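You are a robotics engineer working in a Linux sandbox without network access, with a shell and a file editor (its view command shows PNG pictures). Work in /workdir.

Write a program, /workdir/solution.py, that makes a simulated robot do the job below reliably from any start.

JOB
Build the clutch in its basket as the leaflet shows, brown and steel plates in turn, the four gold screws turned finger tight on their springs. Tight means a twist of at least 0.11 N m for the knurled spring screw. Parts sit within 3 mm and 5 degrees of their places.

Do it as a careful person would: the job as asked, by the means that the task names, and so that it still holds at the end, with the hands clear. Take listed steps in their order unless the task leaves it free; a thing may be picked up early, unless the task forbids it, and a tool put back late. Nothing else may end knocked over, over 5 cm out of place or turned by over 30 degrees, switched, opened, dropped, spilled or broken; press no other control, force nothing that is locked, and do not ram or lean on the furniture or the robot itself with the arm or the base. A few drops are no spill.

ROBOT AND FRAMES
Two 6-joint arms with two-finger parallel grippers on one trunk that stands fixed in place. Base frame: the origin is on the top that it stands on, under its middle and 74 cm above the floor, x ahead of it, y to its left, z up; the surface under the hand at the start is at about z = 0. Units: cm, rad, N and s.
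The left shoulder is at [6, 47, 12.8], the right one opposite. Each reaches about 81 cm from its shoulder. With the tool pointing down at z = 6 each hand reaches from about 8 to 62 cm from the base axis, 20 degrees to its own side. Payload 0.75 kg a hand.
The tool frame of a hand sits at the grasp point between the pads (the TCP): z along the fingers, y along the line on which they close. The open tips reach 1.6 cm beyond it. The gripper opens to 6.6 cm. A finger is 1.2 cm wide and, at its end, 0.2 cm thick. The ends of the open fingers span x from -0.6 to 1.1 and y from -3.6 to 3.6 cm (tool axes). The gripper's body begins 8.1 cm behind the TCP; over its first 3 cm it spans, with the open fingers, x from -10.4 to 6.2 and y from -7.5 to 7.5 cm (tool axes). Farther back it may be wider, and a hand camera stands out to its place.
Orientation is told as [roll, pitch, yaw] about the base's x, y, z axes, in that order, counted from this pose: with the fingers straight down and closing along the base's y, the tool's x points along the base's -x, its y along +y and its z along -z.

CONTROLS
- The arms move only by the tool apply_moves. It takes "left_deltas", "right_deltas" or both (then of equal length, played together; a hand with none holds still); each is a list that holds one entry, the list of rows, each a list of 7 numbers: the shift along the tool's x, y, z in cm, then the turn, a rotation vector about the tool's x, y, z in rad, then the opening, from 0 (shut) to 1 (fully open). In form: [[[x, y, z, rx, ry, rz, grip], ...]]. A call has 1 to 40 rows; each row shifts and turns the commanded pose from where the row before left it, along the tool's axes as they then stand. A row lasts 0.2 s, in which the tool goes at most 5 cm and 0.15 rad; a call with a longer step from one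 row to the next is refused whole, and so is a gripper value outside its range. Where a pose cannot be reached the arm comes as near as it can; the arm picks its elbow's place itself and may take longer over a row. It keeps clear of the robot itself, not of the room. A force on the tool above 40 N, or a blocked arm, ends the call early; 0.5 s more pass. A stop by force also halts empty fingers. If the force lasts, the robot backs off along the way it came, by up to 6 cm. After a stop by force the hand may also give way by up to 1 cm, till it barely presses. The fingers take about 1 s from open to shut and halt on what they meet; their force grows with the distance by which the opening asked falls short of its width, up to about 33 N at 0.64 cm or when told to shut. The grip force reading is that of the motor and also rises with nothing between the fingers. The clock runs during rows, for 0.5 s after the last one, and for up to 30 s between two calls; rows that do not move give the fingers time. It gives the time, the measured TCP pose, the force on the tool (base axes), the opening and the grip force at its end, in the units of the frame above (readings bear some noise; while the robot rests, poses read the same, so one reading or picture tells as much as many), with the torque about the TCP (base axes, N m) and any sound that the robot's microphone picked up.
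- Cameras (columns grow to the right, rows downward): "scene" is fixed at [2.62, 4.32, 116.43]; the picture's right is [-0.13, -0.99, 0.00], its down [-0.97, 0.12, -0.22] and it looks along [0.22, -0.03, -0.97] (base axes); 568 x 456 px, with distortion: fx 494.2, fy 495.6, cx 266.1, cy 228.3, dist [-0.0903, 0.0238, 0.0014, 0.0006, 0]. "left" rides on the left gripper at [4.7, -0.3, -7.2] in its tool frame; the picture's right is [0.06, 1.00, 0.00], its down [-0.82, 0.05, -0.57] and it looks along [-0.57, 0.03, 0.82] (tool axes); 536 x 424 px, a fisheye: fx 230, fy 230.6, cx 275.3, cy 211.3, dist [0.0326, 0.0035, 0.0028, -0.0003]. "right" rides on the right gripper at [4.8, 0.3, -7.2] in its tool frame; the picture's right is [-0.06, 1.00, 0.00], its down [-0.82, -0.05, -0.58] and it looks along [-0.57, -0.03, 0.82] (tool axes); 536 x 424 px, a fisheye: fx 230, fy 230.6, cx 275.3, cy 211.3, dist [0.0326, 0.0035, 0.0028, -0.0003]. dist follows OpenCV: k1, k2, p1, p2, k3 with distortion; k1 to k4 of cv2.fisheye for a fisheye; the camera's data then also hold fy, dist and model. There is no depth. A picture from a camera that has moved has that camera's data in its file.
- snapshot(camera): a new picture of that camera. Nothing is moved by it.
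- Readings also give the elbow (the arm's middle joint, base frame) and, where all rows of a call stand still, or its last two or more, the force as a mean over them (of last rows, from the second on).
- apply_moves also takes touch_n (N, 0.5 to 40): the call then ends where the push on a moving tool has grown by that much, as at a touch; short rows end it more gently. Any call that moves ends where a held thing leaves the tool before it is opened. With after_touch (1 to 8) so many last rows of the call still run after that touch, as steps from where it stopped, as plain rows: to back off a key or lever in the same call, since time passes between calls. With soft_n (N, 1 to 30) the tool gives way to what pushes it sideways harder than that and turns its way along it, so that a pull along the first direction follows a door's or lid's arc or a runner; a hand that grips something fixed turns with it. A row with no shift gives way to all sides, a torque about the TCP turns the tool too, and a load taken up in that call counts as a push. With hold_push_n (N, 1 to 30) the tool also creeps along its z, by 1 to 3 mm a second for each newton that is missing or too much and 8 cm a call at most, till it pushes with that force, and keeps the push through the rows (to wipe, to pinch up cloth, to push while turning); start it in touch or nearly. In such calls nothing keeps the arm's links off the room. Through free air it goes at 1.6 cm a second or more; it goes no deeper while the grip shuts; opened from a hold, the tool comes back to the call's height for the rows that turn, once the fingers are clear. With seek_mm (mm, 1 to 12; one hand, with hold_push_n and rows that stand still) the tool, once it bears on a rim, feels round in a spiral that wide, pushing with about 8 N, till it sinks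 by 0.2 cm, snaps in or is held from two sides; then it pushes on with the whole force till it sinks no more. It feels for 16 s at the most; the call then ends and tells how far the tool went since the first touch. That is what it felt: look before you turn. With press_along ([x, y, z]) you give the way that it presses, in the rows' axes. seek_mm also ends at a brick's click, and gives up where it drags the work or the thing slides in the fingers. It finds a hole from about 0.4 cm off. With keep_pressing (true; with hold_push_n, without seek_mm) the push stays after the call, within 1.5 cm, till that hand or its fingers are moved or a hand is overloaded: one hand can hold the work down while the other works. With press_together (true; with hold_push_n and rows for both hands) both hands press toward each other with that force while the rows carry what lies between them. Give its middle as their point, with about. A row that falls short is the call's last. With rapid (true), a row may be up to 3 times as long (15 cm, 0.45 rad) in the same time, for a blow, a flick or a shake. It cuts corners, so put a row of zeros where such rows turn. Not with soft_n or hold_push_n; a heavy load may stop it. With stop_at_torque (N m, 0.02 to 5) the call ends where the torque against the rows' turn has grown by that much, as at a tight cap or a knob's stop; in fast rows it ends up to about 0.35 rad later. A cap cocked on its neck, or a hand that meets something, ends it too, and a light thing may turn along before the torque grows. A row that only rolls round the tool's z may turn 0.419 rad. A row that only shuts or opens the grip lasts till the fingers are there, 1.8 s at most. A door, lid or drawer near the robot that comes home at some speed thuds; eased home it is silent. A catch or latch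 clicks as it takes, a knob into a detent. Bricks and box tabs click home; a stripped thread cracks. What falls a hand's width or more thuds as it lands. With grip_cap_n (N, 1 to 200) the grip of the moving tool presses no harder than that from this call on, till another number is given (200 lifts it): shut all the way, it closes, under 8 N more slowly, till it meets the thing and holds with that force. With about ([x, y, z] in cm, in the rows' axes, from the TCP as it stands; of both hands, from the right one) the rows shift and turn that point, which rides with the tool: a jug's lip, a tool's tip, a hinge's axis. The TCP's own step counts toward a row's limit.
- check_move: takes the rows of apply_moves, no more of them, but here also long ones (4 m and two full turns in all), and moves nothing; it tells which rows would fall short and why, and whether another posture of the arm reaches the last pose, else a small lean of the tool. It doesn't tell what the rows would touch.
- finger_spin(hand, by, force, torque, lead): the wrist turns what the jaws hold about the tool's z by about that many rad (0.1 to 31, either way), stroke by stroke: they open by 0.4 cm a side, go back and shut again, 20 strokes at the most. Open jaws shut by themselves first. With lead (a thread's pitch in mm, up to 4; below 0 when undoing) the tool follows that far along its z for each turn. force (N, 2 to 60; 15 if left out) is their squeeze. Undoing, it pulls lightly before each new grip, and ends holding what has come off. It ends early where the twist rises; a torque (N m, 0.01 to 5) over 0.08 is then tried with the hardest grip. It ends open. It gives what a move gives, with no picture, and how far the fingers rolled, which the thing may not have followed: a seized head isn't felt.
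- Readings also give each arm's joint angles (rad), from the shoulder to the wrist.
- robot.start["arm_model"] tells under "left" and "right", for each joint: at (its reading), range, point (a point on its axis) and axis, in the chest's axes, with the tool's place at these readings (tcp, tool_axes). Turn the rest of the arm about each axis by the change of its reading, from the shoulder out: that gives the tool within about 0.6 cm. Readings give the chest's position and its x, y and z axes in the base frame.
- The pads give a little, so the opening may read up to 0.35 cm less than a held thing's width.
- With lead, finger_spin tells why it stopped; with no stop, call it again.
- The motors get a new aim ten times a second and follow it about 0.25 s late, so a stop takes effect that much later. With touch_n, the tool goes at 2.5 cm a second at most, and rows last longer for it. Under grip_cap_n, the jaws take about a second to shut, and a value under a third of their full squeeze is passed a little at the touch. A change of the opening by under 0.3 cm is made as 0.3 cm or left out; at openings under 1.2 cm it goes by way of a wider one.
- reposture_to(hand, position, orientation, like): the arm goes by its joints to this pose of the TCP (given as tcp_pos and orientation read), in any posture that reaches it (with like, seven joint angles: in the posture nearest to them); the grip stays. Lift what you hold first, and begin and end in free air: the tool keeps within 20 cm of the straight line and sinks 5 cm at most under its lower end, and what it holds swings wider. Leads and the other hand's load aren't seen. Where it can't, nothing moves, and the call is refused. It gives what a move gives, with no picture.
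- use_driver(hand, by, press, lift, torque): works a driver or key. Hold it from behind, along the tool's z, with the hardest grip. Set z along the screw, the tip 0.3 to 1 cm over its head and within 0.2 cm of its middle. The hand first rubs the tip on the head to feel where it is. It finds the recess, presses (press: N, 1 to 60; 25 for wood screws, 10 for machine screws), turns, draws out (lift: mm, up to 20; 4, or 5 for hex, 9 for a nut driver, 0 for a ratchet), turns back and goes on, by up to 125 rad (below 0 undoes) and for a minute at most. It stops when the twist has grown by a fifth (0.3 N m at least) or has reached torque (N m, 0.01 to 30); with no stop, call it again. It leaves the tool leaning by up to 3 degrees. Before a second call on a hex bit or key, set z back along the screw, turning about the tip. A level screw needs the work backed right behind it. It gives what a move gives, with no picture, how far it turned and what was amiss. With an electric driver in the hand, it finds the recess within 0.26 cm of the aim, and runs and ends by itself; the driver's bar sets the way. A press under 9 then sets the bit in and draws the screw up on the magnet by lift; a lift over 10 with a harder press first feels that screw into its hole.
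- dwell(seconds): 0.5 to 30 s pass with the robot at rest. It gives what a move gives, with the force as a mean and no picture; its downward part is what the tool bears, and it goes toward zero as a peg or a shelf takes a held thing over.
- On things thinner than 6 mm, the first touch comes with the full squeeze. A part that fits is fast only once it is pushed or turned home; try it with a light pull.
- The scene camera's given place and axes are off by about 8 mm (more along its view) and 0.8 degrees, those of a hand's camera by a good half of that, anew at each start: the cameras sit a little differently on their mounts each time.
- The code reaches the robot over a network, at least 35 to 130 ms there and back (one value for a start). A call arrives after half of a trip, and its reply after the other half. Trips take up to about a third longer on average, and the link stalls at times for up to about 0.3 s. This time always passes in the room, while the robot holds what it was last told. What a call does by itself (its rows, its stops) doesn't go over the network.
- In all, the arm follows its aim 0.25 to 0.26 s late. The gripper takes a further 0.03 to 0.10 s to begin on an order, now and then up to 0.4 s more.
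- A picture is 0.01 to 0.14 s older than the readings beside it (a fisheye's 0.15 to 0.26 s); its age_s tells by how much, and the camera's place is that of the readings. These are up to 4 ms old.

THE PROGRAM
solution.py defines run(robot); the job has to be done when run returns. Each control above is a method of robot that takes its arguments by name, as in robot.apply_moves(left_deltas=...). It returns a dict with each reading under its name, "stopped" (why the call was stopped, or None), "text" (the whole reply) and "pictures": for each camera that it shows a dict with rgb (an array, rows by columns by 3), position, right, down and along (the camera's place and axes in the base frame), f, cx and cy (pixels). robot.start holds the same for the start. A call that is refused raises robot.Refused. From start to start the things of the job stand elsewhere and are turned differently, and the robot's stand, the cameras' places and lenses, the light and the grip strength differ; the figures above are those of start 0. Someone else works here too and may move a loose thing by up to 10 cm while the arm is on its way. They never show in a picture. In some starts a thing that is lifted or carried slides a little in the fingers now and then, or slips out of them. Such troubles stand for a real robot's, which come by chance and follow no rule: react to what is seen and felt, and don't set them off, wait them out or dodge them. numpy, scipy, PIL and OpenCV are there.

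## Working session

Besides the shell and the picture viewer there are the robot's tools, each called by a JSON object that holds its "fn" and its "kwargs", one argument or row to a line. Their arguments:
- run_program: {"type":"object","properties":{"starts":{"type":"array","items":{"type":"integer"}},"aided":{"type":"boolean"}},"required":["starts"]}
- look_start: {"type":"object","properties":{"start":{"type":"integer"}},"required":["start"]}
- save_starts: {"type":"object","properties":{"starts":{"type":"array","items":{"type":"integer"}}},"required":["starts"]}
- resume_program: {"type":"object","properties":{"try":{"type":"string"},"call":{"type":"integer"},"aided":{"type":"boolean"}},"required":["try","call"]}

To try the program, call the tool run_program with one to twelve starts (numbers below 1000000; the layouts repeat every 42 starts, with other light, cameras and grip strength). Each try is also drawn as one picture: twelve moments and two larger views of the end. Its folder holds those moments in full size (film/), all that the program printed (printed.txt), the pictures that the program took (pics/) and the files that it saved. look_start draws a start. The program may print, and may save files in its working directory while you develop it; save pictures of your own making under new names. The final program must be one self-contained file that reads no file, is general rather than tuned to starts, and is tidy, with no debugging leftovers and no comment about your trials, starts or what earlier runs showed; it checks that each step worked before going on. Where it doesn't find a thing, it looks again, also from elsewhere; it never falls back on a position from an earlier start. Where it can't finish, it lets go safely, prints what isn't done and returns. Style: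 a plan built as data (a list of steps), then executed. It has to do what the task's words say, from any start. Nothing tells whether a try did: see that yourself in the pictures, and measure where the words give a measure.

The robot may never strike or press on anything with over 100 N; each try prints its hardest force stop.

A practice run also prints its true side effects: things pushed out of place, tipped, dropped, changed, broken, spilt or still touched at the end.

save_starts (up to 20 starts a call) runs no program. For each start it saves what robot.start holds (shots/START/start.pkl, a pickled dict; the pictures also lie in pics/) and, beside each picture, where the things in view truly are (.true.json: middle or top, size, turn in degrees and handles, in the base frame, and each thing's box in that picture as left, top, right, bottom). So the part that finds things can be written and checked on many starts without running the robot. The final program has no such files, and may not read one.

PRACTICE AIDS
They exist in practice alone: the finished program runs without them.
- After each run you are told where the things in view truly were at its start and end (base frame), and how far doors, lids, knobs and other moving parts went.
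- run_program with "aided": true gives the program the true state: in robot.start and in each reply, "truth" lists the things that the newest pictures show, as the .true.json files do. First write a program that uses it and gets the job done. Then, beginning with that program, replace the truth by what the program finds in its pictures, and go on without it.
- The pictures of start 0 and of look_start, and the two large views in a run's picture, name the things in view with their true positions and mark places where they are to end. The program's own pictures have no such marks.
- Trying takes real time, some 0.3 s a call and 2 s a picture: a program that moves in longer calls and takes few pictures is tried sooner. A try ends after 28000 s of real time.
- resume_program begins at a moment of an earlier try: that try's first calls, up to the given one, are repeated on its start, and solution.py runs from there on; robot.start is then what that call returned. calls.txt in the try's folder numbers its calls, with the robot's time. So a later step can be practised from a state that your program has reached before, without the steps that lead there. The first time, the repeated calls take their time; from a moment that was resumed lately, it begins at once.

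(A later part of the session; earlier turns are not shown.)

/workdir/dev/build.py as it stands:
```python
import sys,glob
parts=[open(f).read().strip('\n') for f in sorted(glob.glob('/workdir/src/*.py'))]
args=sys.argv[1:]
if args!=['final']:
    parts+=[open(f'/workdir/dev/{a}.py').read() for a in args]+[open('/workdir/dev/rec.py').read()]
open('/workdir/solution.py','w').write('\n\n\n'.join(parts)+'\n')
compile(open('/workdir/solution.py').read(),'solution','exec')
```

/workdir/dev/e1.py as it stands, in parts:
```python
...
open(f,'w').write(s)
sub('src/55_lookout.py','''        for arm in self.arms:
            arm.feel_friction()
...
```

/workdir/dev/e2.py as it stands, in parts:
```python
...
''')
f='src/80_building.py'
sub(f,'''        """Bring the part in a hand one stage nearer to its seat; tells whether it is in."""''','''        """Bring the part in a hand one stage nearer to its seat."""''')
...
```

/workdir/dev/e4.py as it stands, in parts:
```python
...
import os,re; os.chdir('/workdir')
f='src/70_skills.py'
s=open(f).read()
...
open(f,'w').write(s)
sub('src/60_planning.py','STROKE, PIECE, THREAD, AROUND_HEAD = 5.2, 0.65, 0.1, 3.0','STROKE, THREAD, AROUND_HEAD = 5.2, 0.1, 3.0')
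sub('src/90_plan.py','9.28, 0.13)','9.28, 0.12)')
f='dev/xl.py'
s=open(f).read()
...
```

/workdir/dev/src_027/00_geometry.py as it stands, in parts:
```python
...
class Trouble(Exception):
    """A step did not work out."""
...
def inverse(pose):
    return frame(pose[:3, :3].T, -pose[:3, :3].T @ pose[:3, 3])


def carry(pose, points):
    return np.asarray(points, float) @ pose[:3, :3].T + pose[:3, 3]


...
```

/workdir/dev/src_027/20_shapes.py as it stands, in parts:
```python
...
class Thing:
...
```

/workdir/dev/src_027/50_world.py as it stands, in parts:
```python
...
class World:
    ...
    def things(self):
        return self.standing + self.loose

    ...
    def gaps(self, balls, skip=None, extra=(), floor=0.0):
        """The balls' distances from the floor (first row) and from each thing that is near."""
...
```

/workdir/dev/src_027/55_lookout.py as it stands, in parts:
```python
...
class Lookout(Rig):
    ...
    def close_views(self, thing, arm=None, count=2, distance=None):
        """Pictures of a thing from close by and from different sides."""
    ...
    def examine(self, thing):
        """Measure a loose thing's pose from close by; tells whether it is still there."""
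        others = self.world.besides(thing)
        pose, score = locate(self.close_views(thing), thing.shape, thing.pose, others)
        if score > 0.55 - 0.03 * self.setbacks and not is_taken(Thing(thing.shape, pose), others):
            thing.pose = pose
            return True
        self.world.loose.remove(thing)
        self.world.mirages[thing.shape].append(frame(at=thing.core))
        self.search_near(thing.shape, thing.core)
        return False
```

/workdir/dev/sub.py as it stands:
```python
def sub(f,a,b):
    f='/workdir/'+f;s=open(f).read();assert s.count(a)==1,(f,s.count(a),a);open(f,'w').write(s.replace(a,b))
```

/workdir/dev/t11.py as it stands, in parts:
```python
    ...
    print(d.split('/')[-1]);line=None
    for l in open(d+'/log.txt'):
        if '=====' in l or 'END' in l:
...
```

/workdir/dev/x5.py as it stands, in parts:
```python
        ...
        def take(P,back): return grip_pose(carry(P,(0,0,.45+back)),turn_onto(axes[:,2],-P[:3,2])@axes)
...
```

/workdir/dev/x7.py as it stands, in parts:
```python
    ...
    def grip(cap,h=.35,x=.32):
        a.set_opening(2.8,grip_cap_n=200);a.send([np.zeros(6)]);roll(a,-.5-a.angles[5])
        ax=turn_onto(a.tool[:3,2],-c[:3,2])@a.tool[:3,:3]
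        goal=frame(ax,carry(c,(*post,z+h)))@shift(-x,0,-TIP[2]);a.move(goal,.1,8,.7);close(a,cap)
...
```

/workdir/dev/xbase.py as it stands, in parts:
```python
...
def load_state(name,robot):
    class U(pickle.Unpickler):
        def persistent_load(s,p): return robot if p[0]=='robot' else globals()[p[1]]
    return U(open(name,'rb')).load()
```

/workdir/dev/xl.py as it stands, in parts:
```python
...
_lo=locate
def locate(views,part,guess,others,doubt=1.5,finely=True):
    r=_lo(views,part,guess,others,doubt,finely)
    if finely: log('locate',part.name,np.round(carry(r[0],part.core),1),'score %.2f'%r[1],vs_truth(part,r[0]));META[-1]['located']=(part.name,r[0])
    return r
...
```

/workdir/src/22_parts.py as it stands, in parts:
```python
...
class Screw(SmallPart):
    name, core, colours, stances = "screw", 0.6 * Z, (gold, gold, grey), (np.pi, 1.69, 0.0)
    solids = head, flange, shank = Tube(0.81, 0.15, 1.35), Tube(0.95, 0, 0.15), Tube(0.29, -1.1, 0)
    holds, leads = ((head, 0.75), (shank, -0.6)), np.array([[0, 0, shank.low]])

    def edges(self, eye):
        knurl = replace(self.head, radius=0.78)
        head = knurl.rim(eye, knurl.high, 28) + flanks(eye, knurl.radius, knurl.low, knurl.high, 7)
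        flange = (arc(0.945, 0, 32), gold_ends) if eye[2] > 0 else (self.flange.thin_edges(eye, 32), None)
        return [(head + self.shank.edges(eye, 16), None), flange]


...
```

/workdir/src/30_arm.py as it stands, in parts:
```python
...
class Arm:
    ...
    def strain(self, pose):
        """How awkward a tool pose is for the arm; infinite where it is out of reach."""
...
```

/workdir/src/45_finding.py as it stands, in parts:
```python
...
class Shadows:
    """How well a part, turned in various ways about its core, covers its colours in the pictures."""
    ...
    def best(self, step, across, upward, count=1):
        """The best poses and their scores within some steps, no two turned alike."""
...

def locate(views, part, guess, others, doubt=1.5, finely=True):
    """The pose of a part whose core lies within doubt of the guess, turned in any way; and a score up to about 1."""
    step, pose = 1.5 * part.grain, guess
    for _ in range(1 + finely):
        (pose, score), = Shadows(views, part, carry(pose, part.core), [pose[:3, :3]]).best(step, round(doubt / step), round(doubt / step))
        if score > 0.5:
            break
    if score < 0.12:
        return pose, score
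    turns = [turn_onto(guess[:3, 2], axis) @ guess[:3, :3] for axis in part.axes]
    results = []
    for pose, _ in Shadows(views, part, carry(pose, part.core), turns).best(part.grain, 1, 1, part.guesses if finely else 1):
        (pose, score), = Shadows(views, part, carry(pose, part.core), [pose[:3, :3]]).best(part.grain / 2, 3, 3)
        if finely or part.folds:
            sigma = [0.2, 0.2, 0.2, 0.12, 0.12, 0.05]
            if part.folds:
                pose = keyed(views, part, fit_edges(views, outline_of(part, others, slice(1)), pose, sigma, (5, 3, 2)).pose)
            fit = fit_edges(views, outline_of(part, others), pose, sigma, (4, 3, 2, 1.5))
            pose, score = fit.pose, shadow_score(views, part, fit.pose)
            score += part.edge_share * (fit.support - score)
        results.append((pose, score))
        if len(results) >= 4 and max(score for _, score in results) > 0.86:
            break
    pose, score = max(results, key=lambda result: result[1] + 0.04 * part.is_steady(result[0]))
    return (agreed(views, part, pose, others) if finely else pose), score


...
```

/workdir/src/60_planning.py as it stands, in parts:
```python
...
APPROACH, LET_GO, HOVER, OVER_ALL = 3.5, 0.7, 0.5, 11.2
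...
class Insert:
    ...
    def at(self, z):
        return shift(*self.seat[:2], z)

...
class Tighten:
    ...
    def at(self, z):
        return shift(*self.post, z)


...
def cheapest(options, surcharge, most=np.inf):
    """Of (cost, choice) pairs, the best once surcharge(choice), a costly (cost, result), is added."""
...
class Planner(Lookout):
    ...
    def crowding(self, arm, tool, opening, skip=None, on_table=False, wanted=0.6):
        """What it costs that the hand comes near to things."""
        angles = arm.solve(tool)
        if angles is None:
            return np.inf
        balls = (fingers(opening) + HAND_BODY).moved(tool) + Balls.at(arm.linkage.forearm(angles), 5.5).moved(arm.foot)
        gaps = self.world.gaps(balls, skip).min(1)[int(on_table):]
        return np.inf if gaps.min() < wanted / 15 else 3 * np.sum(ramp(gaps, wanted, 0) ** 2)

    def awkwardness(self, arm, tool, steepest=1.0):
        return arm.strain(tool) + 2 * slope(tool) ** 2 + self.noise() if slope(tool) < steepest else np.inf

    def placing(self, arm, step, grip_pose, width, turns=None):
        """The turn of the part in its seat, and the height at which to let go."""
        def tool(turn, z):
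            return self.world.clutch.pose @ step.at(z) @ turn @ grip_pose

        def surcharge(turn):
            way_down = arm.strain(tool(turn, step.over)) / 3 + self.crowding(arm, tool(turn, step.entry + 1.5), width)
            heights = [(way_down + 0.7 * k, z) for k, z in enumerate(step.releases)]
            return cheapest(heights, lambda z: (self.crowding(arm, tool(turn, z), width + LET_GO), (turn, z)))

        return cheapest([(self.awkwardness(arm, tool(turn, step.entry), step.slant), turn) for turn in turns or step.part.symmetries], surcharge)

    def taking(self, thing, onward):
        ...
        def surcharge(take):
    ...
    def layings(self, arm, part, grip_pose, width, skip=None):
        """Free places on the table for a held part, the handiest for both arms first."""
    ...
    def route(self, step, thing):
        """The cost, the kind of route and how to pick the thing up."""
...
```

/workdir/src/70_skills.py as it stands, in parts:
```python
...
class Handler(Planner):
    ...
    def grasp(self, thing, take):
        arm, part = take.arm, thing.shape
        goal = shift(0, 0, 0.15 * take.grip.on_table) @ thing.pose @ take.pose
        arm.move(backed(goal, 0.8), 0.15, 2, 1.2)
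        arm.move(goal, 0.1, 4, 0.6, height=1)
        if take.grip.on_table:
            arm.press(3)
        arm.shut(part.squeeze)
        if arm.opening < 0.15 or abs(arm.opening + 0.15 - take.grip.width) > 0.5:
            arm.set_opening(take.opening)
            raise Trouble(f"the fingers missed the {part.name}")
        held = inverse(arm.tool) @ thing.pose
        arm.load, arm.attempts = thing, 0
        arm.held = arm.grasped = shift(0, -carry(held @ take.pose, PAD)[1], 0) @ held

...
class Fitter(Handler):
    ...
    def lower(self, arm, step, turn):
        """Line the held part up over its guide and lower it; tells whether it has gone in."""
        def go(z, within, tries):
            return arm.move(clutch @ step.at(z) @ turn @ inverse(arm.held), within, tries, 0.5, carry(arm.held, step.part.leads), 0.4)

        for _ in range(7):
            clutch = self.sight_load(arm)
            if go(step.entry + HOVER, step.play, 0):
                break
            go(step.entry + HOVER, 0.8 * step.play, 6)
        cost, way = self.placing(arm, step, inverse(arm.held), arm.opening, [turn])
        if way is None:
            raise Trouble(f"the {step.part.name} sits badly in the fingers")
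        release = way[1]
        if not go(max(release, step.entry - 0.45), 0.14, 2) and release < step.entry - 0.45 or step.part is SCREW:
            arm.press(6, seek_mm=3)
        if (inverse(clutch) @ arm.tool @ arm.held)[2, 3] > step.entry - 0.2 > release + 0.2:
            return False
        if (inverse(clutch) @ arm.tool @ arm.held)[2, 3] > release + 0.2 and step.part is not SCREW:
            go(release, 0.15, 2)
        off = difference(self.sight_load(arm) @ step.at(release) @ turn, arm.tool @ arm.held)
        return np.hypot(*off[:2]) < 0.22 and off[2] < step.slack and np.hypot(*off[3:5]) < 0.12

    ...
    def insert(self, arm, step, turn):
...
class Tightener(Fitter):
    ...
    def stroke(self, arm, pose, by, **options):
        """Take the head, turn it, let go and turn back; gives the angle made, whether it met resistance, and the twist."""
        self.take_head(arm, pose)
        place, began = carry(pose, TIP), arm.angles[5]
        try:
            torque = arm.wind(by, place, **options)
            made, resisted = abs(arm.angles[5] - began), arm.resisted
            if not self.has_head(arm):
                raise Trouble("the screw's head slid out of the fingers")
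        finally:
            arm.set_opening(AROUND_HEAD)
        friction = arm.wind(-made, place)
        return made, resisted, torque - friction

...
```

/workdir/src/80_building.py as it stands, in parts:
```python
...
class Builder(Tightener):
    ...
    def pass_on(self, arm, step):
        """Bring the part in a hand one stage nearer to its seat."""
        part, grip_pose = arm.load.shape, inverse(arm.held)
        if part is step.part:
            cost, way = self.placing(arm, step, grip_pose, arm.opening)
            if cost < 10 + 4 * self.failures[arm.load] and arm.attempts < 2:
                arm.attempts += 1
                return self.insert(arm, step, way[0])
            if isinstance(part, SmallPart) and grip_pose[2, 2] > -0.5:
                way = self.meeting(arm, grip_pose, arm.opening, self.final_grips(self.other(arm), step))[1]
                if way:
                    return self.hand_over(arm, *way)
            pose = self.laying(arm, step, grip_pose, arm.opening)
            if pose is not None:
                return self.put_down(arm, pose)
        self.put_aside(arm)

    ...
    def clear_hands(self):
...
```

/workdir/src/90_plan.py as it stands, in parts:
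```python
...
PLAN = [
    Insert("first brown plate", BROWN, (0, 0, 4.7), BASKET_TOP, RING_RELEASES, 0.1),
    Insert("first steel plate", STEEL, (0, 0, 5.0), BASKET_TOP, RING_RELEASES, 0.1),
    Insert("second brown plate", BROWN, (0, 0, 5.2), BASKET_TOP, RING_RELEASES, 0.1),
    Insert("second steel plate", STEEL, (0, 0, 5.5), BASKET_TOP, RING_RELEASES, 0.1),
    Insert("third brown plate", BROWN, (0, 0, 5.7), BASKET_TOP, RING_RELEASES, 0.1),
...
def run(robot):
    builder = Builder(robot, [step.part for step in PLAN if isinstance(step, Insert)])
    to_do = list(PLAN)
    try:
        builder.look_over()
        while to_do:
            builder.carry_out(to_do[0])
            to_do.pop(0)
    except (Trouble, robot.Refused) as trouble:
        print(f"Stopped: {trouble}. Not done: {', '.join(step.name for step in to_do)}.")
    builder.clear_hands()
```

```bash
cd /workdir; python - <<'E'
import sys;sys.path.insert(0,'dev')
from sub import sub
sub('src/45_finding.py','''def locate(views, part, guess, others, doubt=1.5, finely=True):
    """The pose of a part whose core lies within doubt of the guess, turned in any way; and a score up to about 1."""
    step, pose = 1.5 * part.grain, guess
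    for _ in range(1 + finely):
        (pose, score), = Shadows(views, part, carry(pose, part.core), [pose[:3, :3]]).best(step, round(doubt / step), round(doubt / step))''',
'''def locate(views, part, guess, others, finely=True):
    """The pose of a part whose core lies near the guess, turned in any way; and a score up to about 1."""
    pose, steps = guess, round(1 / part.grain)
    for _ in range(1 + finely):
        (pose, score), = Shadows(views, part, carry(pose, part.core), [pose[:3, :3]]).best(1.5 * part.grain, steps, steps)''')
sub('dev/xl.py','''def locate(views,part,guess,others,doubt=1.5,finely=True):
    r=_lo(views,part,guess,others,doubt,finely)''','''def locate(views,part,guess,others,finely=True):
    r=_lo(views,part,guess,others,finely)''')
sub('src/55_lookout.py','''        pose, score = locate(self.close_views(thing), thing.shape, thing.pose, others)
''','''        pose, score = locate(self.close_views(thing), thing.shape, thing.pose, others)
        if 0.3 < score < 0.72:
            pose, score = locate(self.close_views(Thing(thing.shape, pose), count=4), thing.shape, pose, others)
''')
sub('src/70_skills.py','abs(arm.opening + 0.15 - take.grip.width) > 0.5','abs(arm.opening + 0.12 - take.grip.width) > 0.2')
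sub('src/70_skills.py','if arm.opening < 0.15 or abs(arm.opening + 0.12','if abs(arm.opening + 0.12')
sub('src/22_parts.py','''((head, 0.75), (shank, -0.6)), np.array([[0, 0, shank.low]])
''','''((head, 0.75), (shank, -0.6)), np.array([[0, 0, shank.low]])
    clear_support = 0.7
''')
sub('src/60_planning.py','''        gaps = self.world.gaps(balls, skip).min(1)[int(on_table):]
''','''        gaps = self.world.gaps(balls, skip, floor=-wanted * on_table * (balls.radii == 0)).min(1)
''')
sub('src/60_planning.py','"""What it costs that the hand comes near to things."""','"""What it costs that the hand comes near to things; on_table lets the fingers touch the table."""')
sub('src/60_planning.py','''        def surcharge(turn):
            way_down = arm.strain(tool(turn, step.over)) / 3 + self.crowding(arm, tool(turn, step.entry + 1.5), width)
            heights = [(way_down + 0.7 * k, z) for k, z in enumerate(step.releases)]
            return cheapest(heights, lambda z: (self.crowding(arm, tool(turn, z), width + LET_GO), (turn, z)))

        return cheapest([(self.awkwardness(arm, tool(turn, step.entry), step.slant), turn) for turn in turns or step.part.symmetries], surcharge)
''','''        def surcharge(turn):
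            way_down = arm.strain(tool(turn, step.over)) / 3 + self.crowding(arm, tool(turn, step.entry + 1.5), width)
            return way_down + (way_down < np.inf and self.releasing(arm, step, turn @ grip_pose, width)[0]), turn

        return cheapest([(self.awkwardness(arm, tool(turn, step.entry), step.slant), turn) for turn in step.part.symmetries], surcharge)
''')
sub('src/60_planning.py','''    def placing(self, arm, step, grip_pose, width, turns=None):
        """The turn of the part in its seat, and the height at which to let go."""
''','''    def releasing(self, arm, step, grip_pose, width):
        """The height at which to let the part go."""
        return cheapest([(0.7 * k, z) for k, z in enumerate(step.releases)],
                        lambda z: (self.crowding(arm, self.world.clutch.pose @ step.at(z) @ grip_pose, width + LET_GO), z))

    def placing(self, arm, step, grip_pose, width):
        """The turn of the part in its seat."""
''')
sub('src/70_skills.py','''        cost, way = self.placing(arm, step, inverse(arm.held), arm.opening, [turn])
        if way is None:
            raise Trouble(f"the {step.part.name} sits badly in the fingers")
        release = way[1]
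''','''        release = self.releasing(arm, step, turn @ inverse(arm.held), arm.opening)[1]
        if release is None:
            raise Trouble(f"the {step.part.name} sits badly in the fingers")
''')
sub('src/80_building.py','cost, way = self.placing(arm, step, grip_pose, arm.opening)','cost, turn = self.placing(arm, step, grip_pose, arm.opening)')
sub('src/80_building.py','self.insert(arm, step, way[0])','self.insert(arm, step, turn)')
E
grep -n "placing(" src/*.py | cut -c1-150; grep -H -B6 -E "TROUBLE.*(slipped|left the tool|not to be seen)" runs/02[3-5]*/log.txt | grep -v -E "stroke|clutch" | sed 's/runs\///; s/\/log.txt//' | cut -c1-175 | head -60
```

```text
src/60_planning.py:87:    def placing(self, arm, step, grip_pose, width):
src/60_planning.py:121:        costs = ((grip.cost + self.placing(arm, step, grip.pose, grip.width)[0], grip) for grip in grips)
src/60_planning.py:153:        return self.taking(thing, lambda arm, grip: self.placing(arm, step, grip.pose, grip.width)[0] if grip.upper else np.inf
src/80_building.py:39:            cost, turn = self.placing(arm, step, grip_pose, arm.opening)
023_start0-[669 v24] roll 5.2 torque 0.143 w 1.43 q6 -2.63 moved [-0.5 -0.4 -0.6] 
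023_start0-[672 v24] roll -5.2 torque 0.131 w 2.74 q6 2.55 moved [-0.  -1.6  0.7] 
023_start0-[678 v25] roll 5.2 torque 0.160 w 1.43 q6 -2.62 moved [ 2.9 -1.5 -2. ] 
023_start0-[681 v25] roll -5.2 torque 0.121 w 2.72 q6 2.55 moved [-2.3 -2.  -8.8] 
023_start0:[687 v26] TROUBLE the left hand was stopped while turning: stopped in row 16 (left hand): the held thing left the tool; the commanded pose is now the measured one i
--
023_start0-[711 v28] roll 5.2 torque 0.205 w 1.43 q6 -2.64 moved [0.4 1.  4.8] 
023_start0-[715 v28] roll -5.2 torque 0.092 w 2.72 q6 2.54 moved [  0.6  -0.1 -11.6] 
023_start0-[723 v29] roll 5.2 torque 0.196 w 1.43 q6 -2.64 moved [ 1.6 -1.5  2.4] 
023_start0-[726 v29] roll -5.2 torque 0.112 w 2.74 q6 2.54 moved [-1.3 -0.2 -5.8] 
023_start0:[732 v30] TROUBLE the left hand was stopped while turning: stopped in row 14 (left hand): the held thing left the tool; the commanded pose is now the measured one i
--
023_start0-[746 v31] roll 5.2 torque 0.179 w 1.45 q6 -2.63 moved [-0.7 -0.1 -2.1] 
023_start0-[749 v31] roll -5.2 torque 0.102 w 2.74 q6 2.55 moved [ -0.1   0.6 -10.4] 
023_start0-[756 v32] roll 5.2 torque 0.139 w 1.43 q6 -2.63 moved [ 1.8 -1.2  4.4] 
023_start0-[760 v32] roll -5.2 torque 0.140 w 2.74 q6 2.55 moved [  0.2  -0.6 -11.9] 
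023_start0:[766 v33] TROUBLE the left hand was stopped while turning: stopped in row 6 (left hand): the held thing left the tool; the commanded pose is now the measured one in
023_start0:[776 v34] TROUBLE the left hand was stopped while turning: stopped in row 9 (left hand): the held thing left the tool; the commanded pose is now the measured one in
--
023_start0-[938 v58] roll 5.2 torque 0.163 w 1.43 q6 -2.62 moved [-1.2 -0.5 -0.6] 
023_start0-[941 v58] roll -5.2 torque 0.112 w 2.74 q6 2.55 moved [-0.2  0.5 -6.5] 
023_start0-[948 v59] roll 5.2 torque 0.182 w 1.43 q6 -2.63 moved [ 0.8 -0.3 -1.3] 
023_start0-[951 v59] roll -5.2 torque 0.140 w 2.74 q6 2.55 moved [-0.8 -1.1 -4.3] 
023_start0:[959 v60] TROUBLE the left hand was stopped while turning: stopped in row 14 (left hand): the held thing left the tool; the commanded pose is now the measured one i
023_start0-[970 v61] roll 5.2 torque 0.158 w 1.43 q6 -2.63 moved [ 0.8 -0.3 -1.8] 
023_start0-[973 v61] roll -5.2 torque 0.141 w 2.74 q6 2.55 moved [-0.7  0.4 -5.5] 
023_start0:[981 v62] TROUBLE the left hand was stopped while turning: stopped in row 7 (left hand): the held thing left the tool; the commanded pose is now the measured one in
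--
023_start0-[1168 v89] roll 5.2 torque 0.109 w 1.43 q6 2.60 moved [-0.1  0.2 -0.6] 
023_start0-[1171 v89] roll -5.2 torque 0.080 w 2.74 q6 -2.59 moved [0.8 0.4 0.5] 
023_start0-[1176 v90] roll 5.2 torque 0.210 w 1.43 q6 2.58 moved [-0.1  0.2 -0.3] 
023_start0-[1179 v90] roll -5.2 torque 0.100 w 2.74 q6 -2.59 moved [ 1.  -1.  -4.6] 
023_start0:[1187 v91] TROUBLE the right hand was stopped while turning: stopped in row 6 (right hand): the held thing left the tool; the commanded pose is now the measured one
--
025_start0-[86 v43] route 0.9 direct
025_start0-[86 v43] PICK brown plate left [29.1 18.8  1.5] slope 0.00 upper True table False open 3.6
025_start0-[89 v44] spot (0.3 0.1 -0.1 mm|0.3 0.3 -0.1) 0.90 n128 truth err [ 0.5 -0.3 -0.2] tilt 0/0 yaw -90
025_start0-[93 v44] grasp left w 1.87 of 1.97 miss (0.2 0.7 1.1 mm|-0.9 0.5 0.0)
025_start0-[95 v45] hold (0.4 -0.2 0.3 mm|-0.0 0.3 0.3) w 1.87 [9] max 0.79 n95 truth err [0.6 0.2 0.8] tilt 0/1 yaw -90
025_start0-[95 v45] INSERT left slope 0.02
025_start0:[96 v45] TROUBLE the left arm was stopped: stopped in row 15 (left hand): the held thing left the tool; the commanded pose is now the measured one in ['g', 'insert'
--
025_start0-[205 v73] ===== second steel plate t 376.0 cpu 39
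025_start0-[210 v75] locate steel plate [ 28.9 -35.2   1.3] score 0.93 truth err [ 1.5  0.  -1.3] tilt 0/1 yaw -90
025_start0-[210 v75] route 2.8 direct
025_start0-[210 v75] PICK steel plate right [ 28.9 -35.2   1.3] slope 0.02 upper True table False open 2.2
025_start0-[213 v76] spot (-0.7 0.7 0.7 mm|-0.6 -0.5 0.1) 0.90 n97 truth err [ 0.5 -0.3 -0.5] tilt 0/0 yaw -90
025_start0-[218 v76] grasp right w 1.07 of 1.17 miss (0.6 0.4 0.6 mm|0.6 -0.3 -0.3)
025_start0:[219 v76] TROUBLE the right arm was stopped: stopped in row 9 (right hand): the held thing left the tool; the commanded pose is now the measured one in ['rise', 'g'
--
--
025_start33-[217 v77] route 1.0 direct
025_start33-[217 v77] PICK brown plate left [28.9 30.   1.5] slope 0.00 upper True table False open 3.6
025_start33-[220 v78] spot (0.5 0.0 -0.3 mm|-0.1 0.0 0.2) 0.85 n129 truth err [ 0.2 -0.4  0. ] tilt 0/0 yaw -90
025_start33-[226 v78] grasp left w 1.86 of 1.97 miss (-0.9 -0.7 -0.5 mm|-0.3 0.4 -0.4)
025_start33-[228 v79] hold (0.1 0.1 -0.2 mm|-0.2 0.4 1.2) w 1.86 [9] max 0.81 n94 truth err [ 0.4 -0.1  0.4] tilt 0/0 yaw -89
025_start33-[228 v79] INSERT left slope 0.02
025_start33:[229 v79] TROUBLE the left arm was stopped: stopped in row 5 (left hand): the held thing left the tool; the commanded pose is now the measured one in ['g', 'insert
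--
025_start33-[1439 v193] anchor right True moved [-0.2  0.   0.1]
```

```bash
cd /workdir; python - <<'E'
import sys;sys.path.insert(0,'dev')
from sub import sub
sub('src/90_plan.py','''    builder.clear_hands()''','''    finally:
        builder.clear_hands()''')
E
python dev/build.py xbase xexp xl; cd dev; cat tplan.py | head -30; cat > t18.py <<'E'
from lib import *
# planning smoke test on recorded states
for f in sorted(glob.glob('/workdir/runs/027_start%s/state*'%sys.argv[1])):
    k=int(f.split('state')[1][:2]);st=PLAN[k]
    if not isinstance(st,Insert) or k not in(0,1,5,6,7,11): continue
    B=load_state(f,None);B.setbacks=0
    th=[t for t in B.world.loose if t.shape is st.part][0];t0=time.time();c,kind,take=B.route(st,th)
    lay=take and next(B.layings(take.arm,st.part,take.grip.pose,take.grip.width,th),None)
    print(st.name,round(c,1),kind and kind.__name__,take and take.arm.side,'lay',None if lay is None else lay[:3,3].round(1),'%.1fs'%(time.time()-t0))
E
python t18.py 19; python t18.py 10
```

```text
from lib import *
from truth import things
exec(open('xbase.py').read());exec(open('xexp.py').read())
class Fake:
    def __init__(s,st): s.start=st
def setup(s):
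    P=Planner(Fake(ld(f'../shots/{s}/start.pkl')),[]);T=things(s);w=P.world
    br=[t['centre'] for t in T if 'brown' in t['name']];O=shift(min(t[0] for t in br)+4.5,min(t[1] for t in br)-19,0)
    w.clutch=Thing(CLUTCH,O);w.forbidden=[Thing(OFF_LIMITS,np.eye(4))]
    lf=[t for t in T if t['name']=='leaflet']
    w.fixtures+=[Thing(REST,O@shift(*p,0)) for p in((-4.5,19),(-4.5,35),(11.5,19),(-4.5,-19),(-4.5,-35))]+[Thing(RACK,O@shift(14.5,-26.8,0))]
    w.fixtures.append(Thing(LEAFLET,(shift(*lf[0]['centre'][:2],0)@yawed(wrapped(np.radians(lf[0]['yaw']),np.pi/2)) if lf else O@shift(34,0,0))@shift(-9.65,0,0)))
    w.loose=[Thing(KIND[t['name'][:5]],tpose(t,np.eye(4))) for t in T if t['name'][:5] in KIND]
    for t in w.loose:
        if t.shape.folds: t.pose=t.pose@yawed(np.pi/2)
    return P
if __name__=='__main__':
  for s in map(int,sys.argv[1:]):
    P=setup(s);w=P.world;o=[];t0=time.time()
    for step in [s for s in PLAN if isinstance(s,Insert)]:
        c=[t for t in w.loose if t.shape is step.part]
        if not c: o.append('missing');continue
        t=max(c,key=lambda t:-min(a.range_to(t.core) for a in P.arms));cost,kind,take=P.route(step,t)
        o.append(f"{step.part.name[:3]}:"+(f"{kind.__name__[0]}{take.arm.side[0].upper()}{cost:.0f}" if take else f'NONE{np.round(t.core)}'))
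        w.loose.remove(t);w.built.append(Thing(step.part,w.clutch.pose@shift(*step.seat)@shift(0,0,-.6*(step.part is SCREW))))
    print(s,w.clutch.pose[:2,3],' '.join(o),round(time.time()-t0),flush=True)
first brown plate 3.3 direct left lay [15.  0.  0.] 1.4s
first steel plate 5.7 direct right lay [15.  0.  0.] 3.1s
lifter 0.7 direct right lay [12. -3.  0.] 0.5s
pressure plate 2.9 direct left lay [12. -9.  0.] 0.5s
spring 1 0.1 direct right lay [12.  -3.  -0.1] 0.2s
screw 1 9.3 hand_to_hand right lay [12.  -3.   1.4] 1.2s
first brown plate 0.9 direct left lay [  9. -12.   0.] 0.4s
first steel plate 2.4 direct right lay [  9. -12.   0.] 3.9s
lifter 0.8 direct left lay [12.  6.  0.] 0.7s
pressure plate 0.3 direct left lay [9. 9. 0.] 0.2s
spring 1 0.6 direct right lay [ 9.   6.  -0.1] 0.4s
screw 1 8.6 hand_to_hand right lay [12.  -0.   1.4] 1.3s
```

{"fn": "run_program", "kwargs": {
  "starts": [3,8,11,13,16,18],
  "aided": true
}}

```text
start 3: the program ran to its end; ended at 1990 s after 1159 calls; force stops 0; side effects: none; picture: runs/030_start3/film.png
truly, at the start (base frame, cm): brown friction plate middle [23.5, 29.0, 1.5], turned -90.0 degrees; steel clutch plate middle [23.8, -9.4, 1.4], turned -93.0 degrees; brown friction plate middle [23.5, 45.0, 1.5], turned -90.0 degrees; steel clutch plate middle [23.5, -25.0, 1.4], turned -90.0 degrees; brown friction plate middle [39.5, 29.0, 1.5], turned -90.0 degrees; clutch lifter middle [14.6, -9.7, 1.7], turned -78.0 degrees; pressure plate middle [54.0, 47.5, 1.3], turned 31.0 degrees; green clutch spring middle [15.4, 5.9, 1.2], turned -97.0 degrees; green clutch spring middle [17.2, -1.1, 1.2], turned -5.0 degrees; green clutch spring middle [38.5, -33.5, 1.2], turned 9.0 degrees; green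 clutch spring middle [13.4, -23.8, 1.2], turned -152.0 degrees; knurled spring screw middle [32.0, 2.9, 2.1], turned 163.0 degrees; knurled spring screw middle [47.2, -19.3, 1.2], turned -81.0 degrees; knurled spring screw middle [45.9, -22.3, 1.2], turned 149.0 degrees; knurled spring screw middle [27.3, -34.4, 1.2], turned 31.0 degrees; leaflet middle [61.1, 16.7, 13.3], turned -95.0 degrees
truly, at the end (base frame, cm): brown friction plate middle [28.0, 10.0, 4.8], turned 180.0 degrees; brown friction plate middle [27.9, 10.0, 5.8], turned 180.0 degrees; brown friction plate middle [28.0, 10.0, 5.3], turned -180.0 degrees; clutch lifter middle [28.0, 10.0, 6.3], turned -78.0 degrees; pressure plate middle [28.0, 10.0, 7.2], turned -90.0 degrees; green clutch spring middle [29.9, 11.9, 8.0], turned -129.0 degrees; green clutch spring middle [26.1, 11.9, 8.0], turned 9.0 degrees; green clutch spring middle [29.8, 8.1, 8.0], turned 141.0 degrees; green clutch spring middle [26.1, 8.1, 8.0], turned 115.0 degrees; knurled spring screw middle [29.9, 11.9, 9.4], turned -24.0 degrees; knurled spring screw middle [26.1, 11.9, 9.4], turned 46.0 degrees; knurled spring screw middle [26.1, 8.1, 9.4], turned 179.0 degrees; knurled spring screw middle [29.9, 8.1, 9.4], turned -128.0 degrees
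t 1989.8 MB 552
calls 1159 pics 193 cpu 76

start 8: the program ran to its end; ended at 2433 s after 1405 calls; force stops 0; side effects: none; picture: runs/030_start8/film.png
truly, at the start (base frame, cm): brown friction plate middle [28.5, 19.0, 1.5], turned -90.0 degrees; steel clutch plate middle [17.4, -9.2, 0.1], turned -81.0 degrees; brown friction plate middle [28.5, 35.0, 1.5], turned -90.0 degrees; steel clutch plate middle [30.2, -34.5, 1.4], turned -88.0 degrees; brown friction plate middle [44.5, 19.0, 1.5], turned -90.0 degrees; clutch lifter middle [39.0, -26.2, 1.7], turned 128.0 degrees; pressure plate middle [46.7, 37.6, 1.3], turned 87.0 degrees; green clutch spring middle [45.0, -22.1, 1.2], turned -93.0 degrees; green clutch spring middle [53.3, -6.7, 1.2], turned -90.0 degrees; green clutch spring middle [40.5, -33.3, 1.2], turned -8.0 degrees; green clutch spring middle [41.7, -40.9, 1.2], turned -151.0 degrees; knurled spring screw middle [51.4, -43.3, 1.2], turned -109.0 degrees; knurled spring screw middle [43.7, -9.7, 1.2], turned -113.0 degrees; knurled spring screw middle [47.5, -8.3, 1.2], turned -126.0 degrees; knurled spring screw middle [44.8, -42.5, 1.2], turned 159.0 degrees; leaflet middle [67.1, 5.2, 13.3], turned -89.0 degrees
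truly, at the end (base frame, cm): brown friction plate middle [33.0, 0.0, 4.8], turned 135.0 degrees; brown friction plate middle [33.0, 0.1, 5.8], turned 180.0 degrees; brown friction plate middle [33.0, 0.0, 5.3], turned -180.0 degrees; clutch lifter middle [33.0, 0.0, 6.3], turned -80.0 degrees; pressure plate middle [32.9, 0.0, 7.2], turned -90.0 degrees; green clutch spring middle [31.1, 1.9, 8.0], turned 10.0 degrees; green clutch spring middle [34.9, 2.0, 8.0], turned -78.0 degrees; green clutch spring middle [31.1, -1.9, 8.0], turned 36.0 degrees; green clutch spring middle [34.9, -1.9, 8.0], turned -65.0 degrees; knurled spring screw middle [34.9, -1.9, 9.4], turned -16.0 degrees; knurled spring screw middle [34.9, 1.9, 9.4], turned -66.0 degrees; knurled spring screw middle [31.1, 1.9, 9.4], turned 56.0 degrees; knurled spring screw middle [31.1, -1.9, 9.4], turned 72.0 degrees
first brown plate: the left arm was stopped: stopped in row 7 (left hand): the held thing left the tool; the commanded pose is now the measured one
first brown plate: the left arm was stopped: stopped in row 10 (left hand): the held thing left the tool; the commanded pose is now the measured one
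second steel plate: the steel plate sits badly in the fingers
lifter: the lifter is not where it was
pressure plate: the left arm was stopped: stopped in row 9 (left hand): the held thing left the tool; the commanded pose is now the measured one
tightening screw 3: the right arm was stopped: stopped in row 12 (right hand): the held thing left the tool; the commanded pose is now the measured one
t 2432.7 MB 552
calls 1405 pics 248 cpu 109

start 11: the program ran to its end; ended at 1284 s after 877 calls; force stops 0; side effects: none; picture: runs/030_start11/film.png
truly, at the start (base frame, cm): brown friction plate middle [28.5, 19.0, 1.5], turned -90.0 degrees; steel clutch plate middle [20.9, -16.0, 0.8], turned -114.0 degrees; brown friction plate middle [28.5, 35.0, 1.5], turned -90.0 degrees; steel clutch plate middle [27.1, -34.6, 1.4], turned -90.0 degrees; brown friction plate middle [44.5, 19.0, 1.5], turned -90.0 degrees; clutch lifter middle [46.1, -5.0, 1.7], turned -33.0 degrees; pressure plate middle [42.9, 37.6, 1.3], turned -3.0 degrees; green clutch spring middle [42.4, -26.0, 1.2], turned -75.0 degrees; green clutch spring middle [52.9, -14.8, 1.2], turned 9.0 degrees; green clutch spring middle [40.5, -32.2, 1.2], turned 127.0 degrees; green clutch spring middle [37.2, -37.1, 1.2], turned 96.0 degrees; knurled spring screw middle [27.3, -42.2, 1.2], turned 25.0 degrees; knurled spring screw middle [26.0, -18.5, 2.4], turned 61.0 degrees; knurled spring screw middle [19.5, -24.2, 1.0], turned -53.0 degrees; knurled spring screw middle [45.3, -12.4, 1.2], turned 57.0 degrees; leaflet middle [66.6, 3.2, 13.3], turned -89.0 degrees
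truly, at the end (base frame, cm): brown friction plate middle [33.0, 0.0, 4.8], turned -180.0 degrees; steel clutch plate middle [20.9, -16.0, 0.8], turned -114.0 degrees; brown friction plate middle [32.9, 0.0, 7.5], turned 180.0 degrees; steel clutch plate middle [32.9, 0.0, 5.0], turned -90.0 degrees; brown friction plate middle [39.3, 0.0, 4.7], turned -148.0 degrees; clutch lifter middle [46.1, -5.0, 1.7], turned -33.0 degrees; pressure plate middle [42.9, 37.6, 1.3], turned -3.0 degrees; green clutch spring middle [42.4, -26.0, 1.2], turned -75.0 degrees; green clutch spring middle [52.9, -14.8, 1.2], turned 9.0 degrees; green clutch spring middle [40.5, -32.2, 1.2], turned 127.0 degrees; green clutch spring middle [37.2, -37.1, 1.2], turned 96.0 degrees; knurled spring screw middle [27.3, -42.2, 1.2], turned 25.0 degrees; knurled spring screw middle [26.0, -18.5, 2.4], turned 61.0 degrees; knurled spring screw middle [19.5, -24.2, 1.0], turned -53.0 degrees; knurled spring screw middle [45.3, -12.4, 1.2], turned 57.0 degrees
first steel plate: the right arm was stopped: stopped in row 8 (right hand): the held thing left the tool; the commanded pose is now the measured one
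second brown plate: the left arm was stopped: stopped in row 20 (left hand): the held thing left the tool; the commanded pose is now the measured one
second brown plate: the brown plate has not gone home
second brown plate: no brown plate is to be seen
second brown plate: no brown plate is to be seen
second brown plate: no brown plate is to be seen
second brown plate: no brown plate is to be seen
second brown plate: no brown plate is to be seen
second brown plate: no brown plate is to be seen
second brown plate: no brown plate is to be seen
Stopped: gave up on second brown plate. Not done: second brown plate, second steel plate, third brown plate, lifter, pressure plate, spring 1, spring 2, spring 3, spring 4, screw 1, tightening screw 1, screw 2, tightening screw 2, screw 3, tightening screw 3, screw 4, tightening screw 4.
t 1283.9 MB 551
calls 877 pics 268 cpu 59

start 13: the program ran to its end; ended at 2345 s after 1420 calls; force stops 0; side effects: none; picture: runs/030_start13/film.png
truly, at the start (base frame, cm): brown friction plate middle [23.5, 14.0, 1.5], turned -90.0 degrees; steel clutch plate middle [30.4, -21.7, 0.9], turned -93.0 degrees; brown friction plate middle [23.5, 30.0, 1.5], turned -90.0 degrees; steel clutch plate middle [9.9, -28.4, 0.1], turned -62.0 degrees; brown friction plate middle [39.5, 14.0, 1.5], turned -90.0 degrees; clutch lifter middle [11.9, -10.5, 1.7], turned 162.0 degrees; pressure plate middle [52.7, 34.1, 1.3], turned 113.0 degrees; green clutch spring middle [30.8, -35.8, 1.2], turned -87.0 degrees; green clutch spring middle [39.1, -16.6, 1.2], turned 32.0 degrees; green clutch spring middle [39.2, -5.0, 1.2], turned 13.0 degrees; green clutch spring middle [39.7, -26.2, 1.2], turned -140.0 degrees;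 knurled spring screw middle [35.4, -45.6, 1.2], turned 133.0 degrees; knurled spring screw middle [42.6, -14.0, 1.2], turned -155.0 degrees; knurled spring screw middle [45.9, -47.4, 1.2], turned 9.0 degrees; knurled spring screw middle [40.3, -8.5, 1.2], turned 71.0 degrees; leaflet middle [59.9, -2.2, 13.3], turned -85.0 degrees
truly, at the end (base frame, cm): brown friction plate middle [28.0, -5.0, 4.8], turned -90.0 degrees; brown friction plate middle [28.0, -5.0, 5.8], turned -179.0 degrees; brown friction plate middle [28.0, -5.0, 5.3], turned -90.0 degrees; clutch lifter middle [28.0, -5.0, 6.3], turned 129.0 degrees; pressure plate middle [27.9, -5.0, 7.2], turned 0.0 degrees; green clutch spring middle [29.9, -7.0, 8.0], turned -27.0 degrees; green clutch spring middle [26.0, -3.0, 8.0], turned 92.0 degrees; green clutch spring middle [29.9, -3.0, 8.0], turned 12.0 degrees; green clutch spring middle [26.1, -7.0, 8.0], turned -56.0 degrees; knurled spring screw middle [26.1, -6.9, 9.4], turned -34.0 degrees; knurled spring screw middle [26.1, -3.1, 9.4], turned 62.0 degrees; knurled spring screw middle [29.9, -6.9, 9.4], turned -133.0 degrees; knurled spring screw middle [29.9, -3.1, 9.4], turned 82.0 degrees
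first steel plate: the steel plate is not where it was
screw 3: the fingers missed the screw
screw 3: the screw is not where it was
screw 3: the fingers missed the screw
screw 3: the screw has not gone home
t 2345.2 MB 551
calls 1420 pics 241 cpu 97

start 16: the program ran to its end; ended at 2178 s after 1314 calls; force stops 0; side effects: none; picture: runs/030_start16/film.png
truly, at the start (base frame, cm): brown friction plate middle [23.5, 24.0, 1.5], turned -90.0 degrees; steel clutch plate middle [26.6, -15.3, 1.4], turned -91.0 degrees; brown friction plate middle [23.5, 40.0, 1.5], turned -90.0 degrees; steel clutch plate middle [23.5, -30.0, 1.4], turned -90.0 degrees; brown friction plate middle [39.5, 24.0, 1.5], turned -90.0 degrees; clutch lifter middle [43.8, 7.8, 1.7], turned -118.0 degrees; pressure plate middle [46.2, 38.2, 1.3], turned 85.0 degrees; green clutch spring middle [44.8, -0.4, 1.2], turned -84.0 degrees; green clutch spring middle [31.6, -38.4, 1.2], turned 169.0 degrees; green clutch spring middle [9.2, -26.2, 1.2], turned 43.0 degrees; green clutch spring middle [48.8, -33.4, 1.2], turned 65.0 degrees; knurled spring screw middle [27.2, 17.0, 0.9], turned -51.0 degrees; knurled spring screw middle [32.6, -27.6, 1.2], turned 50.0 degrees; knurled spring screw middle [22.2, -20.0, 1.5], turned 0.0 degrees; knurled spring screw middle [23.0, -31.3, 1.2], turned 91.0 degrees; leaflet middle [62.9, 4.9, 13.3], turned -89.0 degrees
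truly, at the end (base frame, cm): brown friction plate middle [28.0, 5.0, 5.8], turned 180.0 degrees; brown friction plate middle [28.0, 5.0, 5.3], turned 180.0 degrees; clutch lifter middle [28.0, 5.0, 6.3], turned -124.0 degrees; pressure plate middle [28.0, 5.0, 7.2], turned 0.0 degrees; green clutch spring middle [29.9, 6.8, 8.0], turned -67.0 degrees; green clutch spring middle [26.1, 3.1, 8.0], turned -148.0 degrees; green clutch spring middle [29.9, 3.1, 8.0], turned 140.0 degrees; knurled spring screw middle [29.9, 6.9, 9.4], turned 89.0 degrees; knurled spring screw middle [26.1, 6.9, 9.4], turned -80.0 degrees; knurled spring screw middle [26.1, 3.1, 9.4], turned 157.0 degrees; knurled spring screw middle [29.9, 3.1, 9.4], turned -44.0 degrees
t 2177.6 MB 551
calls 1314 pics 224 cpu 88

start 18: the program ran to its end; ended at 2222 s after 1310 calls; force stops 0; side effects: none; picture: runs/030_start18/film.png
truly, at the start (base frame, cm): brown friction plate middle [23.5, 9.0, 1.5], turned -90.0 degrees; steel clutch plate middle [18.6, -25.5, 0.8], turned -97.0 degrees; brown friction plate middle [23.5, 25.0, 1.5], turned -90.0 degrees; steel clutch plate middle [23.5, -45.0, 1.4], turned -90.0 degrees; brown friction plate middle [39.5, 9.0, 1.5], turned -90.0 degrees; clutch lifter middle [37.4, -27.5, 1.7], turned -12.0 degrees; pressure plate middle [44.0, 31.2, 1.3], turned -170.0 degrees; green clutch spring middle [45.2, -21.6, 1.2], turned -166.0 degrees; green clutch spring middle [32.6, -57.1, 1.2], turned -131.0 degrees; green clutch spring middle [41.3, -15.3, 1.2], turned 83.0 degrees; green clutch spring middle [56.9, -42.7, 1.2], turned -87.0 degrees; knurled spring screw middle [38.4, -9.3, 0.9], turned -23.0 degrees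; knurled spring screw middle [23.8, -54.2, 1.2], turned -42.0 degrees; knurled spring screw middle [24.2, -36.0, 1.4], turned 21.0 degrees; knurled spring screw middle [15.4, -18.4, 1.0], turned -166.0 degrees; leaflet middle [61.0, -13.9, 13.3], turned -90.0 degrees
truly, at the end (base frame, cm): brown friction plate middle [28.0, -10.0, 4.8], turned 0.0 degrees; brown friction plate middle [28.0, -10.0, 5.8], turned 90.0 degrees; brown friction plate middle [28.0, -10.0, 5.3], turned 90.0 degrees; pressure plate middle [28.0, -9.9, 7.2], turned 90.0 degrees; green clutch spring middle [26.1, -8.1, 8.0], turned -90.0 degrees; green clutch spring middle [29.9, -12.0, 8.0], turned -27.0 degrees; green clutch spring middle [29.9, -8.1, 8.0], turned 96.0 degrees; green clutch spring middle [26.1, -11.9, 8.0], turned -41.0 degrees; knurled spring screw middle [29.9, -8.1, 9.4], turned 80.0 degrees; knurled spring screw middle [29.9, -11.9, 9.4], turned 159.0 degrees; knurled spring screw middle [26.1, -11.9, 9.4], turned -131.0 degrees; knurled spring screw middle [26.1, -8.1, 9.4], turned -147.0 degrees
screw 4: the screw does not go in
t 2222.1 MB 550
calls 1310 pics 228 cpu 85
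```

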